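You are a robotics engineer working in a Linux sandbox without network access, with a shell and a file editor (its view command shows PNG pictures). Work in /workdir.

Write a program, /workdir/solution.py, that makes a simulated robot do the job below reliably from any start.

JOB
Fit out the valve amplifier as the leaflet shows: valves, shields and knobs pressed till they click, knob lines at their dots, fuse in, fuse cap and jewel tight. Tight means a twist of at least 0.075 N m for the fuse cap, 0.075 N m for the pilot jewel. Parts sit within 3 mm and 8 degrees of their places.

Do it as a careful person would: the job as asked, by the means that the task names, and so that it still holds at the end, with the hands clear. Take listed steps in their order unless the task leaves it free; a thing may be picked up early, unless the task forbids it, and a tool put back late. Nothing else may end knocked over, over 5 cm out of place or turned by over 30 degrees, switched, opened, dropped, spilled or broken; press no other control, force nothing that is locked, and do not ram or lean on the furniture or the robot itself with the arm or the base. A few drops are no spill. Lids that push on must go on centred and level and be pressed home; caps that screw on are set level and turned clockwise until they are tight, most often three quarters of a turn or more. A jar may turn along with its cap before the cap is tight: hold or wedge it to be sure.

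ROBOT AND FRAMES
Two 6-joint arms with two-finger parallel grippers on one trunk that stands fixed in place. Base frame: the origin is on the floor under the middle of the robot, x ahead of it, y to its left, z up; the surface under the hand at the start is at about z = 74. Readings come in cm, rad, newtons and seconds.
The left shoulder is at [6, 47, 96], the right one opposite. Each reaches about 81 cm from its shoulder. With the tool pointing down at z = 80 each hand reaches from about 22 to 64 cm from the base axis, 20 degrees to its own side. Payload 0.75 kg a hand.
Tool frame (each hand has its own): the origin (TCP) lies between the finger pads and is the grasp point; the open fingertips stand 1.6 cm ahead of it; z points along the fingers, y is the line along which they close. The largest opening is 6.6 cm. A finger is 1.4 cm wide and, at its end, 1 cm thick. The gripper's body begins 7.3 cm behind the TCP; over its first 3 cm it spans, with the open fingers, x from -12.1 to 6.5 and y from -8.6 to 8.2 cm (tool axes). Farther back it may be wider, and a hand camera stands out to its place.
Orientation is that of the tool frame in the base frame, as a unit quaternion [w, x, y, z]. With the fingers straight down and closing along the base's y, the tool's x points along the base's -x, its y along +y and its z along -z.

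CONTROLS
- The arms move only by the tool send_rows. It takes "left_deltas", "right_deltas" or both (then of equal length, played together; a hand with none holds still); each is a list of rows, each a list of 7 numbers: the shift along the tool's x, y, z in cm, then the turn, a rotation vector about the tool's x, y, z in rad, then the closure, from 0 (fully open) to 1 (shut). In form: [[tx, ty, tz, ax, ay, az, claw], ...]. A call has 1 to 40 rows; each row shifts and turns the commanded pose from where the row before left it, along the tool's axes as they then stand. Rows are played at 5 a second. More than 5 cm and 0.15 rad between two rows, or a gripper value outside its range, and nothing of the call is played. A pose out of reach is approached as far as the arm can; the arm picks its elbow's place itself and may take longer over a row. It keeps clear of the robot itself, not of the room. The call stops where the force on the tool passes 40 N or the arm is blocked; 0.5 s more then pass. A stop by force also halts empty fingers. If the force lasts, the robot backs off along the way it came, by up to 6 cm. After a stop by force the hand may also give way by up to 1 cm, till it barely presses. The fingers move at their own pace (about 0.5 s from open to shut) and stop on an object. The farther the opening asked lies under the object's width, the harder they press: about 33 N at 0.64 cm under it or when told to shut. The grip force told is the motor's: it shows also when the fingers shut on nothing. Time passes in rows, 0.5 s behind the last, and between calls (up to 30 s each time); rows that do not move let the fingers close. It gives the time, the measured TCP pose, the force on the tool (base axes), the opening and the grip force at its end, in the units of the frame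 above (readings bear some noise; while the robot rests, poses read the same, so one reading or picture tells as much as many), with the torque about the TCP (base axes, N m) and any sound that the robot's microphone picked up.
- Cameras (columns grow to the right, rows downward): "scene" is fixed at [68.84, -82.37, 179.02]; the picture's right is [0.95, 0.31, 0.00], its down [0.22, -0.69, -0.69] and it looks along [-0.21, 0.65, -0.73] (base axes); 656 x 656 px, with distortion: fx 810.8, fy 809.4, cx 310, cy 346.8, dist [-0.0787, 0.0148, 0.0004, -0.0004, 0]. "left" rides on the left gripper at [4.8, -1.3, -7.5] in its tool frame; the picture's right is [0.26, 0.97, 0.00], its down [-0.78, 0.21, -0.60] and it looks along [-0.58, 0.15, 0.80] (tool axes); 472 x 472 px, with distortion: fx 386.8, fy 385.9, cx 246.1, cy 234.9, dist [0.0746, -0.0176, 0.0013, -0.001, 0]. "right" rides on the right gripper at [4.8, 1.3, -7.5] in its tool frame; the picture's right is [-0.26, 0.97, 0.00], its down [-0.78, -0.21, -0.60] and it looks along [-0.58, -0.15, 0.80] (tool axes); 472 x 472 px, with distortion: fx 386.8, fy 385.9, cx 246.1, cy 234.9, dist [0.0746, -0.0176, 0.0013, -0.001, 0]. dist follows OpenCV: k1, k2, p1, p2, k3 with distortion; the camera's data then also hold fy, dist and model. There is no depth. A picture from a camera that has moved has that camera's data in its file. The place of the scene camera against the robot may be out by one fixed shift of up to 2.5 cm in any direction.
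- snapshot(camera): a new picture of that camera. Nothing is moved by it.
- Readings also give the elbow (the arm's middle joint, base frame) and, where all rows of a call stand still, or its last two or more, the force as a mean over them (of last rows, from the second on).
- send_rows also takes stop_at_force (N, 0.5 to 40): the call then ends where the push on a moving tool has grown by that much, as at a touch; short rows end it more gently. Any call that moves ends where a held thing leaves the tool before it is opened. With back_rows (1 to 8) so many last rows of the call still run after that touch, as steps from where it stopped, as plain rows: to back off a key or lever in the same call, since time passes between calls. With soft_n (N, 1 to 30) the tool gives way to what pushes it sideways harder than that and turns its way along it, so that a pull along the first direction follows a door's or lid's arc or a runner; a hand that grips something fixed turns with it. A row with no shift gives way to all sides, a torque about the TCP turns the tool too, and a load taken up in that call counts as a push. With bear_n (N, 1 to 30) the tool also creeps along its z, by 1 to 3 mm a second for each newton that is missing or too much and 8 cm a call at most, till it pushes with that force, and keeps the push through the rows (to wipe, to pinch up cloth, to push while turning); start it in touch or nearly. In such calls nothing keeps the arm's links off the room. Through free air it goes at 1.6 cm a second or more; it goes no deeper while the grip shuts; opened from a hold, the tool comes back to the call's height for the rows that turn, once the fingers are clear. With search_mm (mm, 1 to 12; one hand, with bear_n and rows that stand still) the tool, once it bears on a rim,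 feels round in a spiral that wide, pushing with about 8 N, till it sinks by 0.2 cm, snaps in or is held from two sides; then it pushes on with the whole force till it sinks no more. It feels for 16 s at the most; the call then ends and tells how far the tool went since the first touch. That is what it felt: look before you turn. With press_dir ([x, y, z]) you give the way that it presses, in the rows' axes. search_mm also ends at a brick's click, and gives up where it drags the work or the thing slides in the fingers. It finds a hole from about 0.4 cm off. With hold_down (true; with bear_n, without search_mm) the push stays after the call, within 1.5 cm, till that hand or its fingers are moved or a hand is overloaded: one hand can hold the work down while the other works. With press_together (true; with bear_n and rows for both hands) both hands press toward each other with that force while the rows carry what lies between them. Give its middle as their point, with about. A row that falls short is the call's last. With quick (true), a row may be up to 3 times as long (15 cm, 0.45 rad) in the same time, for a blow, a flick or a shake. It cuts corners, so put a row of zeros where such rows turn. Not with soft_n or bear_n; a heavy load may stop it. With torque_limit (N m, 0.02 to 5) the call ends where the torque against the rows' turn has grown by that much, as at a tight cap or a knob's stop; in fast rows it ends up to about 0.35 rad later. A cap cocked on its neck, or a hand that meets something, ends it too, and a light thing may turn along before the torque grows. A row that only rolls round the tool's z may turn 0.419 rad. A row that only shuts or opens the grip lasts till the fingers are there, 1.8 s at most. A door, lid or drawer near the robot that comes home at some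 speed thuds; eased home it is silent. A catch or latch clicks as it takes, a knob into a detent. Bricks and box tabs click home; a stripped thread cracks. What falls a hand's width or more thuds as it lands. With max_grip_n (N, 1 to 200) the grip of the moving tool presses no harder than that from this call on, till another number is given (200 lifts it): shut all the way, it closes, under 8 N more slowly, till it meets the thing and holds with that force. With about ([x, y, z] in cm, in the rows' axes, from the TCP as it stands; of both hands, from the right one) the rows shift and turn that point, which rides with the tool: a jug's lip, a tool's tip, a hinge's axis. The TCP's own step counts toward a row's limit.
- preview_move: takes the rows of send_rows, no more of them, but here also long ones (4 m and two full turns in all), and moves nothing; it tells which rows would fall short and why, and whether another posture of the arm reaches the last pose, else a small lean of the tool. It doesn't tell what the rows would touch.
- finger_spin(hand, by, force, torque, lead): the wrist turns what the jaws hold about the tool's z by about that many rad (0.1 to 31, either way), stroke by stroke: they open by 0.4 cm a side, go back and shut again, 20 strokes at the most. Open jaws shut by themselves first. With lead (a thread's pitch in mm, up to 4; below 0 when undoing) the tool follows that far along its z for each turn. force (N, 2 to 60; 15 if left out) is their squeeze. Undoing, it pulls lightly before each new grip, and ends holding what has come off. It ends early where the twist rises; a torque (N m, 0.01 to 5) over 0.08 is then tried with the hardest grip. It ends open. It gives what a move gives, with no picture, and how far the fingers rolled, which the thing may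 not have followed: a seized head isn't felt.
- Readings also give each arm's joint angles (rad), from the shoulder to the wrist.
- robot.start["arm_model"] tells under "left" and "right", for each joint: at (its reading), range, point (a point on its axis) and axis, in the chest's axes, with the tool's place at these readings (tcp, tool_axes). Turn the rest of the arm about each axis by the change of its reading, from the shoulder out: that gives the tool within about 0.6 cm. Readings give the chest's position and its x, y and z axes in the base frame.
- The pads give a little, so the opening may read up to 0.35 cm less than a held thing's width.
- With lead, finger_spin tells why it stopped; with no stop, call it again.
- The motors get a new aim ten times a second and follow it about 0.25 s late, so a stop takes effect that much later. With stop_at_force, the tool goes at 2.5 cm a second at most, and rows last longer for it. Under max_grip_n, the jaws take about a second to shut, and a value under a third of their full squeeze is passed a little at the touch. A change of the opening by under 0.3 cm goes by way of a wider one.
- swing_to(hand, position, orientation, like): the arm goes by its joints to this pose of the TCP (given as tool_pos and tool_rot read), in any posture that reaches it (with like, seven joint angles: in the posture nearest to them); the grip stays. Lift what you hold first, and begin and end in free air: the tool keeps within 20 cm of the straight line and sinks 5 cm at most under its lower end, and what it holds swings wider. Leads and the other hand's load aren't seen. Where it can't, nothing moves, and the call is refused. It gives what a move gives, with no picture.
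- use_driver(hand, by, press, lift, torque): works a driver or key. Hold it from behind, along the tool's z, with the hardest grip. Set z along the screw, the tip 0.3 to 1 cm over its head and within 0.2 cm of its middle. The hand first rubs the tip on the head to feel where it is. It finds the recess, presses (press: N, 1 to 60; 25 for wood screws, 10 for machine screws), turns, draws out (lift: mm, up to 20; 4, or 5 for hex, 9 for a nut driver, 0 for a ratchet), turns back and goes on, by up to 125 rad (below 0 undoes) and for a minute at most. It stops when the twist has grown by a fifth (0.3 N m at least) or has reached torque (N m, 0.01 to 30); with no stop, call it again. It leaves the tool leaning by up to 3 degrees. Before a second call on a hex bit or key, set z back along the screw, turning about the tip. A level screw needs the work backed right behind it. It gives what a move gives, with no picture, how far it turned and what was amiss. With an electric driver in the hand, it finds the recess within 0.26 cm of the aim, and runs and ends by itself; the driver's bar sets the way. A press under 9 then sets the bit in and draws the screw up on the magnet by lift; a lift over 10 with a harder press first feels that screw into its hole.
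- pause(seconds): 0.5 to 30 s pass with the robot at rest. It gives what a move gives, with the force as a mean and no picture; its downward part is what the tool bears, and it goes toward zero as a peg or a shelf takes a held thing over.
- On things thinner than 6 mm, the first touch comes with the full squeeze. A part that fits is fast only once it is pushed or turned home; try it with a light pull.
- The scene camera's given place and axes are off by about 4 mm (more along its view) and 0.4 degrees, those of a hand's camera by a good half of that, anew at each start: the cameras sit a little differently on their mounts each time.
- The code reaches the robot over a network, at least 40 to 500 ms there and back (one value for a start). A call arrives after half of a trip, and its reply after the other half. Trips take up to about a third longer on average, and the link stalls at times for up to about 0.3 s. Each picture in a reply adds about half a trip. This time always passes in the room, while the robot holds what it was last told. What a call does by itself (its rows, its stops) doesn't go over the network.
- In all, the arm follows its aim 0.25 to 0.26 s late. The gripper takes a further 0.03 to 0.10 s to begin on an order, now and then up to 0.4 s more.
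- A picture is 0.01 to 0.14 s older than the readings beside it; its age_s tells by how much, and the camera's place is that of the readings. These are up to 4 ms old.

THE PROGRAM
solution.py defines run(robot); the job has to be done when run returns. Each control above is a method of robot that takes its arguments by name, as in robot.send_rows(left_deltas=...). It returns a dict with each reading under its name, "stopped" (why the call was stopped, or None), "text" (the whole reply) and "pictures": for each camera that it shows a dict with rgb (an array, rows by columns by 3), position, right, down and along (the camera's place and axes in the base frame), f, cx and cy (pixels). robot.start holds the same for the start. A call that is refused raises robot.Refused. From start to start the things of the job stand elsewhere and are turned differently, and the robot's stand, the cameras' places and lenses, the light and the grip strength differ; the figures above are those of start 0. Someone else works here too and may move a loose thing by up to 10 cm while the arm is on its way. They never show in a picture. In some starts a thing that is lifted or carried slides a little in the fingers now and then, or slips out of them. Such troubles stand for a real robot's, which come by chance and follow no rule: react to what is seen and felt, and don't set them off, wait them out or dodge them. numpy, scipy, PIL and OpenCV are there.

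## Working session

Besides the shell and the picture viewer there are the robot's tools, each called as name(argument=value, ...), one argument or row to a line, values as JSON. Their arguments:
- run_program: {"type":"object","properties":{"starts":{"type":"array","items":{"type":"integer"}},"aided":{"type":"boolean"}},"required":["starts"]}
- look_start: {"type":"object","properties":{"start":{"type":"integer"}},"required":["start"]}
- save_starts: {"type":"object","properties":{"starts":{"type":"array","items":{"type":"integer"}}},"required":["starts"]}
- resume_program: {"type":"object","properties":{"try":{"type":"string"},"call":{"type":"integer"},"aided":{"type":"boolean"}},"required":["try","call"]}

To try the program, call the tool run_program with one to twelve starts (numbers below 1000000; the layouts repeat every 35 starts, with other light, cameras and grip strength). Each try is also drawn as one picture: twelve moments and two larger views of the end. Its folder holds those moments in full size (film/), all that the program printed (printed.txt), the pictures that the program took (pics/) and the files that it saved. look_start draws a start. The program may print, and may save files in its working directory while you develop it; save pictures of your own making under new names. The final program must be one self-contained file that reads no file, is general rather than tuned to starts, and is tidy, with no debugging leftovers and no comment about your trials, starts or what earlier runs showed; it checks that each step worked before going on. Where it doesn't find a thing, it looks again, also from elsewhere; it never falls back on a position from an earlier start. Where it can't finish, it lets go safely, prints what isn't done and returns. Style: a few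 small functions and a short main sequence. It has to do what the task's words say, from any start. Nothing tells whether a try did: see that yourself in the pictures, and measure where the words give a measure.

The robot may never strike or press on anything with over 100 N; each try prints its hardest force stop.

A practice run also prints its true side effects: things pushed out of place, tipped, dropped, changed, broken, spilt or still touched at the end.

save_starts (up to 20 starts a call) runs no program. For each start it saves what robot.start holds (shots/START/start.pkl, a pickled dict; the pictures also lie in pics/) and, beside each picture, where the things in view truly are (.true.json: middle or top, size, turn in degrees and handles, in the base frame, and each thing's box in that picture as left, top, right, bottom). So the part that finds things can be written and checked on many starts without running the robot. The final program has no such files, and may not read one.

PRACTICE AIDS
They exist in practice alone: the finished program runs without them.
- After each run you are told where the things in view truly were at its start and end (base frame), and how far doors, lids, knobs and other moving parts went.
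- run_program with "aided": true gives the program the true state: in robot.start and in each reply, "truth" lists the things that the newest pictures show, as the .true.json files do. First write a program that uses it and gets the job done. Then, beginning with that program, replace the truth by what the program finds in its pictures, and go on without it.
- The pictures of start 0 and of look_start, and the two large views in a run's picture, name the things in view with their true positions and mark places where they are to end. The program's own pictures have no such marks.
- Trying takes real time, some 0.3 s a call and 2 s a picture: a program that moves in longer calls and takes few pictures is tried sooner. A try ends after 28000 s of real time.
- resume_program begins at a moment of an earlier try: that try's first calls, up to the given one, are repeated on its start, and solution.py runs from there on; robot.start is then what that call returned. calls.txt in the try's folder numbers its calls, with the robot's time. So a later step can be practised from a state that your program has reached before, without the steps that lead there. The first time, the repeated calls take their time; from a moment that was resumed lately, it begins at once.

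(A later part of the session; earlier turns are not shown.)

```bash
cd /workdir && cat src/h_find.py src/i_plan.py
```

```text
# ---------------------------------------------------------------- the survey of the bench

def fit_board(views, images, pose, face, half, spread, solids):
    """Slide and turn a rectangle on the table till it holds what is bright in the images, and only that."""
    rng, best = np.random.default_rng(0), np.zeros(3)
    along = np.linspace(-0.95, 0.95, 14)
    rim = np.r_[grid(along, [-1, 1], [0]), grid([-1, 1], along, [0])]
    for k in range(9):
        band = (abs(rim) == 1) * rim * max(0.25, 2.5 * 0.7 ** k)
        points = place(face, np.r_[rim * [*half, 0] - band, rim * [*half, 0] + band])
        tries = best + np.r_[np.zeros((1, 3)), rng.normal(size=(300, 3))] * spread * 0.65 ** k
        score, spots = 0, place(pose @ shift(*tries.T[:2]) @ turn('z', tries[:, 2]), points)
        for view, image in zip(views, images):
            seen = view.sample(view.free, spots) & in_sight(view, spots[0], solids)
            inside, outside = np.split(np.where(seen, view.sample(image, spots), np.nan), 2, axis=1)
            score = score + np.nansum(inside - outside, 1)
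        best = tries[np.argsort(score)[-3:]].mean(0)
    return pose @ shift(*best[:2]) @ turn('z', best[2])


def tint(view, warm, cool, low, high):
    """How much one colour channel outweighs another."""
    warm, cool = np.float32(view.rgb[..., warm]), np.float32(view.rgb[..., cool])
    return np.clip((warm - cool) / (warm + cool + 40), low, high)


def find_furniture(world, views):
    solids, guess = world.furniture()[1:4], world.rig.chassis() @ shift(-26.5, 4.5, RACK_TOP - PLATE)
    world.rack = fit_board(views, [tint(view, 1, 2, 0.03, 0.16) for view in views], guess, shift(), RACK_HALF,
                           [1.5, 4, 0.1], solids)
    world.table = world.rack
    world.leaflet = fit_board(views, [tint(view, 0, 1, -0.06, 0.05) for view in views],
                              world.rack @ shift(19, 9.5, TABLE - RACK_TOP), LEAFLET_FACE, LEAFLET_HALF, [2, 1.2, 0.05], solids)


def support(world, points):
    """The height of what a thing would rest on at these places."""
    on_rack = (abs(place(inv(world.rack), points)[..., :2]) < np.add(RACK_HALF, 0.6)).all(-1)
    on_plate = (abs(place(inv(world.rig.chassis()), points)[..., :2]) < (14, 9)).all(-1)
    return np.where(on_plate, PLATE, np.where(on_rack, RACK_TOP, TABLE))


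def hole_distance(world, points):
    holes = place(world.rack, [(x, y, 0) for _, xs, y, _ in RACK_HOLES for x in xs])
    return norm((points[..., None, :] - holes)[..., :2], axis=-1).min(-1)


def table_margin(world, points):
    """How far inside the table's edges points lie."""
    x, y, _ = np.moveaxis(place(inv(world.table), points), -1, 0)
    return np.minimum(np.minimum(y + 22, 31 - y), np.minimum(0.65 * x + 0.76 * y + 20, x + 27))


def bench(world, spacing):
    """Places on the table, the rack and the chassis where a loose part may be."""
    spots = place(world.table, grid(np.arange(-26, 44, spacing), np.arange(-22, 30, spacing), [0]))
    spots = spots[table_margin(world, spots) > 0]
    spots[:, 2] = support(world, spots)
    chassis_x, leaflet_x = (place(inv(frame), spots)[:, 0] for frame in (world.rig.chassis(), world.leaflet))
    return spots[(clearance(world.furniture(), spots + UP) > 0.5) & ((leaflet_x < -0.5) | (spots[:, 2] == PLATE)) & (chassis_x < 14)]


def resting(kind, tilt, yaw):
    """The pose of a part that stands, lies or stands on its head at the origin."""
    shape = SHAPES[kind]
    lift = shape.thickness / 2 if tilt == 90 else shape.height / 2
    return turn('z', yaw) @ shift(z=lift) @ turn('y', tilt * DEG) @ shift(z=-shape.height / 2)


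def sightings(world, views, spots):
    solids = world.furniture()
    return np.array([in_sight(view, spots + UP, solids) & (norm(spots - view.pose[:3, 3], axis=1) < 42) for view in views])


def busy_tiles(world, views, spots):
    """The places that show edges in most views, tile by tile, with the views that show them."""
    busy, free = (np.array([view.sample(getattr(view, name), spots + UP) for view in views]) for name in ('busy', 'free'))
    spots = spots[((busy & free).sum(0) >= np.maximum(2, 0.6 * free.sum(0)))
                  & (clearance([part.solid for part in world.parts], spots + UP) > 0.6)]
    spots = spots[hole_distance(world, spots) > 1.2]
    tiles, numbers = [], spots // [6, 6, 1] @ [1, 100, 10000]
    for tile in (spots[numbers == number] for number in np.unique(numbers)):
        seen = sightings(world, views, tile)
        best = np.argsort(0.005 * norm([view.pose[:3, 3] - tile[0] for view in views], axis=1) - seen.mean(1))[:6]
        tiles.append((tile, [(views[i], seen[i]) for i in best if seen[i].any()]))
    return [tile for tile in tiles if len(tile[1]) >= 2]


def sweep(kind, tilt, tiles, views, count):
    """The parts of a kind, at a tilt, whose edges would best match those in the pictures."""
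    shape, found, parts = SHAPES[kind], [], []
    for yaw in np.arange(0, 360, 20 if shape.height > 4 else 30) * DEG if tilt == 90 else [0]:
        rest = resting(kind, tilt, yaw)
        for spots, sights in tiles:
            middle, total, weight = spots.mean(0), 0, 0.7
            for view, seen in sights:
                points, ways = shape.edges(shift(*middle) @ rest, view.pose[:3, 3])
                points, ways = points[::1 + len(points) // 50], ways[::1 + len(points) // 50]
                hits = view.sample(view.coarse, points + (spots - middle)[:, None], view.across(points, ways)[2])
                total, weight = total + seen * hits.mean(1), weight + seen
            score = total / weight / 128
            for _ in range(3):
                best = score.argmax()
                found.append((score[best], spots[best], rest))
                score[norm(spots - spots[best], axis=1) < 1.8] = -9
    half = shift(z=shape.height / 2)
    for score, spot, rest in sorted(found, key=lambda f: -f[0]):
        part = Part(kind, shift(*spot) @ rest)
        if len(parts) < 20 and all(norm(part.middle - other.middle) > 1.8 for _, other in parts):
            parts += [(score, part)] + [(score, Part(kind, part.pose @ half @ turn('x', np.pi) @ inv(half)))] * (tilt == 90)
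    parts.sort(key=lambda pair: -pair[0] - 0.6 * paint(pair[1], nearest(views, pair[1].middle, 4), []))
    return [part for _, part in parts[:count * (1 + (tilt == 90))]]


def colours(part, views, solids, height, depth):
    """Brightness, brownness and redness of the side that a part shows, at a height and a depth under its skin."""
    angle, height = grid(np.arange(16) * np.pi / 8, height + np.array([-0.3, 0, 0.3])).T
    circle, found = np.c_[np.cos(angle), np.sin(angle), 0 * angle], []
    skin = place(part.pose, (1 - depth) * part.shape.radius_at(height)[:, None] * circle + height[:, None] * UP)
    for view in views:
        facing = circle @ unit(place(inv(part.pose), [view.pose[:3, 3]])[0])
        seen = in_sight(view, skin, solids) & ((facing > max(0.15, 0.6 * facing.max())) | (depth > 0.5))
        if seen.sum() > 2:
            red, green, blue = view.sample(view.rgb, skin[seen]).T + 6.0
            around = view.sample(view.rgb, skin.mean(0) + (part.shape.radius + 1.2) * circle)[:, 2] + 6.0
            rosy = 1 - 3 * green / (red + green + blue)
            found.append((np.median(blue) / np.median(around), np.median(rosy + (red - green) / (red + green)),
                          np.percentile(rosy, 75)))
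    return np.median(found, 0) if found else (0.4, 0.135, 0.1)


def paint(part, views, solids):
    """How well a part's colours suit its kind, as a bonus or a penalty for its score."""
    if part.kind in BIG:
        brown = colours(part, views, solids, 2.4, 0.03)[1]
        part.look = 0, brown  #DBG
        return np.clip((brown - 0.135) * (2 if part.kind == 'rectifier' else -2), -0.12, 0.04)
    bright, _, red = colours(part, views, solids, {'knob': 1.2, 'cap': 1.2, 'jewel': 1.7}.get(part.kind, 2.0), 0.7)
    if part.kind in ('knob', 'cap'):
        bright = colours(part, views, solids, 1.0, 0.05)[0]
    part.look = bright, red  #DBG
    bonus = {'cap': 0.38 - bright, 'jewel': red - 0.15}.get(part.kind, min(bright - 0.4, 0.15 - red, 0.0))
    return np.clip(bonus, -0.15, 0.04)


def nearest(views, point, count):
    return sorted((view for view in views if view.shows(point[None])[0]), key=lambda view: norm(view.pose[:3, 3] - point))[:count]


def knob_line(view, pose):
    """The angle from a knob's y axis to the line on its top, and how clear the line is."""
    grey = np.log(view.flat(np.float32(view.rgb).mean(2), pose @ shift(z=1.74), 1.6, 1.6, 40) + 5)
    dark = cv2.morphologyEx(cv2.GaussianBlur(grey, (0, 0), 1), cv2.MORPH_BLACKHAT, cv2.getStructuringElement(2, (19, 19)))
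    along, across = np.linspace(0.2, 0.82, 12), np.linspace(-0.2, 0.2, 21)

    def strips(frames, across):
        x, y, _ = np.moveaxis(place(frames, grid(across, along, [0])), -1, 0) * 40 + 64
        return map_coordinates(dark, [y, x], order=1).reshape(-1, len(along))

    angle, offset = grid(np.arange(-180, 180, 4) * DEG, np.arange(-5, 6) * 0.05).T
    clear = np.percentile(strips(turn('z', angle) @ shift(offset), [0]), 30, axis=1) * (1 - abs(offset))
    frame = turn('z', angle[clear.argmax()]) @ shift(offset[clear.argmax()])
    for _ in range(2):
        weights = np.maximum(strips(frame, across) - 0.4 * clear.max(), 1e-6)
        slope, start = np.polyfit(along, across @ weights / weights.sum(0), 1)
        frame = frame @ shift(start) @ turn('z', -slope)
    return np.arctan2(frame[1, 0], frame[0, 0]), clear.max() * (unit(place(inv(pose), [view.pose[:3, 3]])[0])[2] > 0.3)


def refit(world, part, views, spread=0.3):
    """Bring a resting part's pose into line with the pictures; tells how sure they make it."""
    views, solids = nearest(views, part.middle, 6), world.solids(part)
    if not views:
        return 0.0
    swing = part.lying * spread / part.shape.height ** 0.5
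    part.pose, score = fit(part.shape, part.pose, views, shift(*part.middle), [spread, spread, 0.08, 0, 0, swing], solids)
    if part.kind == 'knob' and part.pose[2, 2] > 0.5:
        line, clear = max((knob_line(view, part.pose) for view in views), key=lambda found: found[1])
        part.pose = part.pose @ turn('z', line * (clear > 0.2))
    unusual = part.pose[2, 2] < 0.5 and part.kind not in (*BIG, 'knob')
    return score + paint(part, views, solids) - 0.06 * unusual + 0.05 * (hole_distance(world, part.pose[:3, 3]) < 0.5)


def recapture(world, part, views, reach):
    """Find a resting part anew, within reach of its place and turned any way; tells how sure that is."""
    before, ground, short = part.pose, part.middle * [1, 1, 0] + support(world, part.middle) * UP, part.shape.height < 2.5
    yaws = np.arange(0, 2 * np.pi, 0.5 / part.shape.height)
    ways = [(90, yaw) for yaw in yaws if short or part.lying] + [(0, 0), (180, 0)] * int(short)
    poses = np.array([before] + [shift(*ground) @ resting(part.kind, *way) for way in ways])
    shifts = grid(*[np.arange(-reach, reach, 0.13)] * 2, [0])
    scores = scan(part.shape, poses, shifts, views, world.solids(part)) - 0.015 * norm(shifts, axis=1)
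    found = []
    for part.pose in [before, *best_few(part.shape, shift(*shifts.T) @ poses[:, None], scores, 3)]:
        score = refit(world, part, views, 0.15)
        found.append((score - 0.02 * min(apart(part.shape, part.pose, before), 2.5), score, -len(found), part.pose))
    _, score, _, part.pose = max(found)
    return score


def follow_rack(world, views, point):
    """Move the rack and the parts on it to where the views show those of them that are near a point."""
    riders = [part for part in world.parts if part.pose is not None and support(world, part.middle) == RACK_TOP]
    near = [part for part in riders if norm(part.middle - point) < 10]
    x, y, yaw = grid(*[np.arange(-10, 11) * 0.15] * 2, np.arange(-4, 5) * 0.02).T
    moves = shift(*point) @ shift(x, y) @ turn('z', yaw) @ shift(*-point)
    score = sum(scan(part.shape, [part.pose], place(moves, [part.middle])[:, 0] - part.middle, views, world.solids(part))[0]
                for part in near) - 0.1 * np.hypot(x, y) - 1.5 * abs(yaw)
    if len(near) > 1 and score.max() > score[len(score) // 2] + 0.15:
        LOG('rack', len(near), '%.2f %.2f' % (score.max(), score[len(score) // 2]), x[score.argmax()].round(2), y[score.argmax()].round(2), yaw[score.argmax()].round(2))  #DBG
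        world.rack = moves[score.argmax()] @ world.rack
        for part in riders:
            part.pose = moves[score.argmax()] @ part.pose


def missing(world):
    """How many parts of each kind are still to be found; a big valve may turn out to be of either kind."""
    counts = Counter(seat.kind for seat in SEATS)
    counts.subtract(part.kind for part in world.parts)
    counts['rectifier'] = counts['power'] = counts['rectifier'] + counts['power']
    return +counts


def sort_valves(world, views):
    """Tell the rectifier, with its taller glass and browner base, from the power valves."""
    valves = [part for part in world.parts if part.kind in BIG and not part.seat]
    leads, poses = [], []
    for part in valves:
        scores, found = [], part.pose
        for kind in BIG:
            part.kind, part.pose = kind, found
            scores.append(refit(world, part, views))
            poses.append(part.pose)
        leads.append(scores[0] - scores[1])
    LOG('leads', np.round(leads, 2))  #DBG
    for i, part in enumerate(valves):
        choice = int(len(valves) < 3 or i != np.argmax(leads))
        part.kind, part.pose = BIG[choice], poses[2 * i + choice]


def find_parts(world, views, spots):
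    """Add to the world those of its missing parts that the views show at these places, the surest first."""
    def wanted(part):
        axis = place(part.pose, np.linspace([0, 0, 0], [0, 0, part.shape.height], 5))
        others = [cylinder(p.pose, p.shape.thickness / 2, p.shape.height) for p in world.parts]
        ghosts = [ghost for ghost in world.ghosts if ghost.kind == part.kind and apart(part.shape, ghost.pose, part.pose) < 1]
        return part.kind in missing(world) and not ghosts and clearance(others, axis).min() > 0.3 * part.shape.thickness

    candidates = [Part(kind, world.rack @ shift(x, y, -depth)) for kind, xs, y, depth in RACK_HOLES for x in xs]
    for tilts, enough, later in (([0], 0.3, BIG), ([], 0.28, ()), ([180, 90], 0.19, ())):
        tiles = busy_tiles(world, views, spots) if tilts and missing(world) else []
        candidates += [part for kind, count in missing(world).items() for tilt in tilts
                       if tilt != 180 or kind in ('knob', 'cap') for part in sweep(kind, tilt, tiles, views, count + 3)]
        scored = sorted(((refit(world, part, views), part) for part in filter(wanted, candidates)), key=lambda pair: -pair[0])
        candidates = [part for score, part in scored if score > 0.08]
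        for score, part in scored:
            if score > enough and part.kind not in later and wanted(part):
                part.score = score  #DBG
                world.parts.append(part)
        world.scored = scored or world.scored  #DBG
    if not set(BIG) & set(missing(world)):
        sort_valves(world, views)


def survey(world, spots, distance, views=()):
    """Look at these places till each has been seen from three sides, and find the missing parts there."""
    views, marks, tried = list(views), spots[::97], 0.0
    while missing(world):
        seen = sightings(world, views, marks) if views else np.zeros((0, len(marks)), bool)
        want = np.maximum(3 - seen.sum(0) - tried, 0)
        near = norm(marks - marks[:, None], axis=-1) < 9
        best = (near @ want).argmax()
        if near[best] @ want < 4:
            return find_parts(world, views, spots)
        tried = tried + 0.6 * near[best]
        views += filter(None, [look_at(world, marks[best] + UP, distance, [v for v, s in zip(views, seen[:, best]) if s])])


# ---------------------------------------------------------------- choosing grasps

GRIP_HEIGHTS = {'rectifier': (2.2, 4.2, 5.2, 6.3, 7.6), 'power': (2.2, 4.2, 5.2, 6.2), 'preamp': (3.0, 3.9),
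                'shield': (3.4, 4.4, 5.3), 'fuse': (2.65,), 'cap': (1.25,), 'jewel': (0.9,), 'knob': (1.15,)}
SLANTS, ANGLES = np.arange(-180, 180, 7.5) * DEG, np.arange(0, 360, 15) * DEG
YAWS, SKEWS = turn('z', ANGLES), np.array([0, -20, 20, -40, 40]) * DEG
STROKE, BACK, LIFT = 60 * DEG, 4.5, 2.0
SQUAT = ('knob',)  # these fall onto their feet when let go leaning


def open_width(part, seated=False):
    return part.shape.thickness + (1.5 if part.kind in TURNED else 0.5 if seated and part.kind in BIG else 1.0)


def all_holds(kind):
    """A part's pose in the tool frame, for each way to hold it across its axis."""
    height, slant = grid(GRIP_HEIGHTS[kind], SLANTS).T
    return PAD @ turn('y', slant - np.pi) @ shift(z=-height)


def approaches(world, part, pose, holds):
    """Tool poses for each hold at each yaw about the part's axis, and how unwelcome they are.

    A fallen part may be met a little too high, to spare the fingertips, or askew: the fingers swing it into line."""
    tools = pose @ YAWS @ inv(holds)[:, None]
    if pose[2, 2] > 0.5:
        return tools, np.zeros(tools.shape[:2])
    tips = hand_points(open_width(part))[0][:36]
    skews = SKEWS if pose is part.pose and part.lying and part.kind in BIG else [0.0]
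    lowest = (tools[..., 2, :3] @ tips.T + tools[..., 2, 3:]).min(-1)
    rise = np.clip(support(world, pose[None, :3, 3]) + 0.2 - lowest, 0, 0.35 - 0.25 * pose[2, 2] + 0.2 * (part.kind == 'fuse'))
    pads = shift(*np.moveaxis((tools @ PAD)[..., :3, 3], -1, 0))
    return (np.hstack([shift(z=rise) @ pads @ turn('z', skew) @ inv(pads) @ tools for skew in skews]),
            np.hstack([3 * rise + 6 * abs(skew) for skew in skews]))


def grasp_costs(world, arm, part, pose, holds, exact=True, seated=False):
    """The cost of each approach to a part at a pose; exact minds all obstacles rather than the table alone."""
    (tools, cost), opening = approaches(world, part, pose, holds), open_width(part, seated)
    tilt = np.arccos(np.clip(-tools[..., 2, 2], -1, 1))
    delicate = seated * (1.0 + (part.kind == 'shield'))
    cost += np.where(tilt < 85 * DEG, (1 + delicate) * tilt ** 2, np.inf)
    for height in (0.0, LIFT + seated * (5.0 if part.kind == 'shield' else 0.5)):
        cost[cost < np.inf] += strain(arm.joints(shift(z=height) @ tools[cost < np.inf])) / 2
    (points, need), able = hand_points(opening), cost < np.inf
    tools = tools[able]
    room = (tools[:, 2, :3] @ points.T + tools[:, 2, 3:] - TABLE - need).min(-1)
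    room[room < 0] = -9

    def room_on(way, room):
        for height, back in way:
            poses, room = shift(z=height) @ tools[room > -0.3] @ shift(z=-back), room.copy()
            room[room > -0.3] = np.minimum(room[room > -0.3], world.slack(poses, opening, part))
        return room

    if exact:
        room = room_on([(0, 0), (0, 2), (0, BACK), (LIFT, 0)], room)
        upward = room_on([(4.5, 0), (8, 0), (4, BACK)], room)
        room = np.maximum(upward, room_on([(LIFT, 2), (LIFT, 5), (0, 9)], np.where(upward < 0.3, room - 0.1, -9)))
    cost[able] += np.where(room > -0.3, 5 * np.maximum(0.6 - room, 0) ** 2 + 25 * np.maximum(-room, 0), np.inf)
    if seated and part.kind in SCREWED:
        cost[able] += 10 * np.maximum(0.55 - arm.joints(tools)[:, 4], 0)
        cost = maximum_filter1d(cost, 5, mode='wrap')
    height = (inv(holds) @ PAD)[:, None, 2, 3]
    return cost + 0.08 * delicate ** 2 * height + 1.5 * (part.kind in BIG) * (height < 3)


def relay_poses(world, part):
    """Free places, some way apart, where a part could be stood or laid between two grasps."""
    spots, poses = bench(world, 1.0), []
    solids = world.furniture() + [other.solid for other in world.parts if other is not part]
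    away = norm(spots - shoulder('right'), axis=1)
    spots, away = (v[(spots[:, 2] < PLATE) & (away < 80)] for v in (spots, away))
    for tilt, yaw in [(0, 0)] + [(90, yaw) for yaw in np.arange(0, 360, 30) * DEG]:
        rest = resting(part.kind, tilt, yaw)
        axis = spots[:, None] + place(rest, np.linspace([0, 0, 0], [0, 0, part.shape.height], 4)) * [1, 1, 0]
        rim = (axis[:, :, None] + 2.0 * YAWS[::4, :3, 0]).reshape(len(spots), -1, 3)
        room = np.minimum(clearance(solids, axis + UP, 6.0).min(1) - part.shape.radius,
                          table_margin(world, axis).min(1) - 1)
        room[(support(world, rim) != spots[:, 2:]).any(1) | (hole_distance(world, axis).min(1) < 2.4)] = -9
        for _ in range(12 if tilt == 0 else 5):
            best = np.where(room > 1.0, room - 0.1 * np.maximum(away - 62, 0), -9).argmax()
            if room[best] > 1.0:
                poses.append(shift(*spots[best]) @ rest)
            room[norm(spots - spots[best], axis=1) < 5] = -9
    return poses


def cheapest_route(world, part, stops):
    """Cost and first leg (arm, hold, next stop) of the best chain of grasps from the first stop to the second."""
    holds, arms, known = all_holds(part.kind), list(world.arms.values()), set()
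    takes = np.array([[grasp_costs(world, arm, part, pose, holds, False, i == 1).min(-1) for arm in arms]
                      for i, pose in enumerate(stops)])
    may_lean = np.array([part.kind in SQUAT and i > 1 and pose[2, 2] > 0.5 for i, pose in enumerate(stops)])
    while True:
        puts = np.where(may_lean[:, None, None], np.minimum(takes, minimum_filter1d(takes, 9, mode='wrap') + 1), takes)
        legs = (takes[:, None] + puts).reshape(len(stops), len(stops), -1)
        total, after = dijkstra(legs.min(-1).T + 2.5, indices=1, return_predecessors=True)
        if total[0] == np.inf:
            return np.inf, None, None, None
        route = [0]
        while route[-1] != 1:
            route.append(after[route[-1]])
        ways = [divmod(legs[a, b].argmin(), len(holds)) for a, b in zip(route, route[1:])]
        unsure = {(stop, hand) for i, (hand, _) in enumerate(ways) for stop in route[i:i + 2]} - known
        if not unsure:
            LOG('route',round(total[0],1),'>'.join('%s%d/%.1f%s'%(arms[h].hand[0],round(-180+7.5*(w%48)),GRIP_HEIGHTS[part.kind][w//48],'L'*int(abs(stops[b][2,2])<.5)) for (h,w),b in zip(ways,route[1:])))  #DBG
            return total[0], arms[ways[0][0]], holds[ways[0][1]], None if route[1] == 1 else stops[route[1]]
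        for stop, hand in unsure:
            takes[stop, hand] = grasp_costs(world, arms[hand], part, stops[stop], holds, True, stop == 1).min(-1)
        known |= unsure


def plan(world, part, seat):
    """The cost of getting a part to a seat, and the arm, the hold and the goal (None: the seat) of its next move."""
    route = cheapest_route(world, part, [part.pose, world.seat(seat)])
    if route[0] > 7:
        route = cheapest_route(world, part, [part.pose, world.seat(seat)] + relay_poses(world, part))
    return route


def best_grasp(world, arm, part, pose, hold, seated=False, liking=0.0):
    """The tool's pose, in the frame of a part at a pose, that suits the hand best."""
    cost = grasp_costs(world, arm, part, pose, hold[None], True, seated)[0] + liking
    if cost.min() == np.inf:
        raise Trouble(f'the hand finds no room at the {part.kind}')
    return inv(pose) @ approaches(world, part, pose, hold[None])[0][0, cost.argmin()]


def off_line(angle):
    """The cost of putting a knob on so far turned from its dot."""
    return 2.0 * (abs(wrap(angle)) > 0.1) + 0.5 * abs(wrap(angle))


def knob_hold(world, arm, part, seat):
    """The hold, and the liking for each yaw of it, that bring a standing knob to its seat with the line at the dot."""
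    holds = all_holds(part.kind)
    liking = grasp_costs(world, arm, part, world.seat(seat), holds, True, True)[:, None]
    liking = (liking + off_line(ANGLES - ANGLES[:, None])).min(-1)
    best = (grasp_costs(world, arm, part, part.pose, holds) + liking).min(1).argmin()
    return holds[best], liking[best]


def pick_costs(world, part):
    return np.array([grasp_costs(world, arm, part, part.pose, all_holds(part.kind)) for arm in world.arms.values()])


def blocker(world, part):
    """The loose part that keeps the hands from a good grasp of another, if there is one."""
    bare, others = copy(world), [other for other in world.parts if other is not part and not other.seat]
    bare.parts = [other for other in world.parts if other not in others]
    costs = pick_costs(bare, part)
    if not pick_costs(world, part).min() > costs.min() + 4:
        return None
    _, hold, yaw = np.unravel_index(costs.argmin(), costs.shape)
    tool = approaches(world, part, part.pose, all_holds(part.kind))[0][hold, yaw]
    points = place(shift(z=np.arange(4) * 2) @ tool, hand_points(open_width(part))[0])
    return min(others, key=lambda other: clearance([other.solid], points).min())


def plan_aside(world, part, keep_clear):
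    """The arm, the hold and the place for moving a part well away from a point, if that can be done."""
    stops = [pose for pose in relay_poses(world, part) if norm(pose[:3, 3] - keep_clear) > 20]
    holds, options = all_holds(part.kind), []
    for arm, takes in zip(world.arms.values(), pick_costs(world, part).min(-1)):
        for stop in [pose for pose in stops if (pose[2, 2] < 0.5) == part.lying][:8]:
            costs = takes + grasp_costs(world, arm, part, stop, holds).min(-1)
            options.append((costs.min(), -len(options), arm, holds[costs.argmin()], stop))
    return min(options)[2:] if options and min(options)[0] < 12 else None
```

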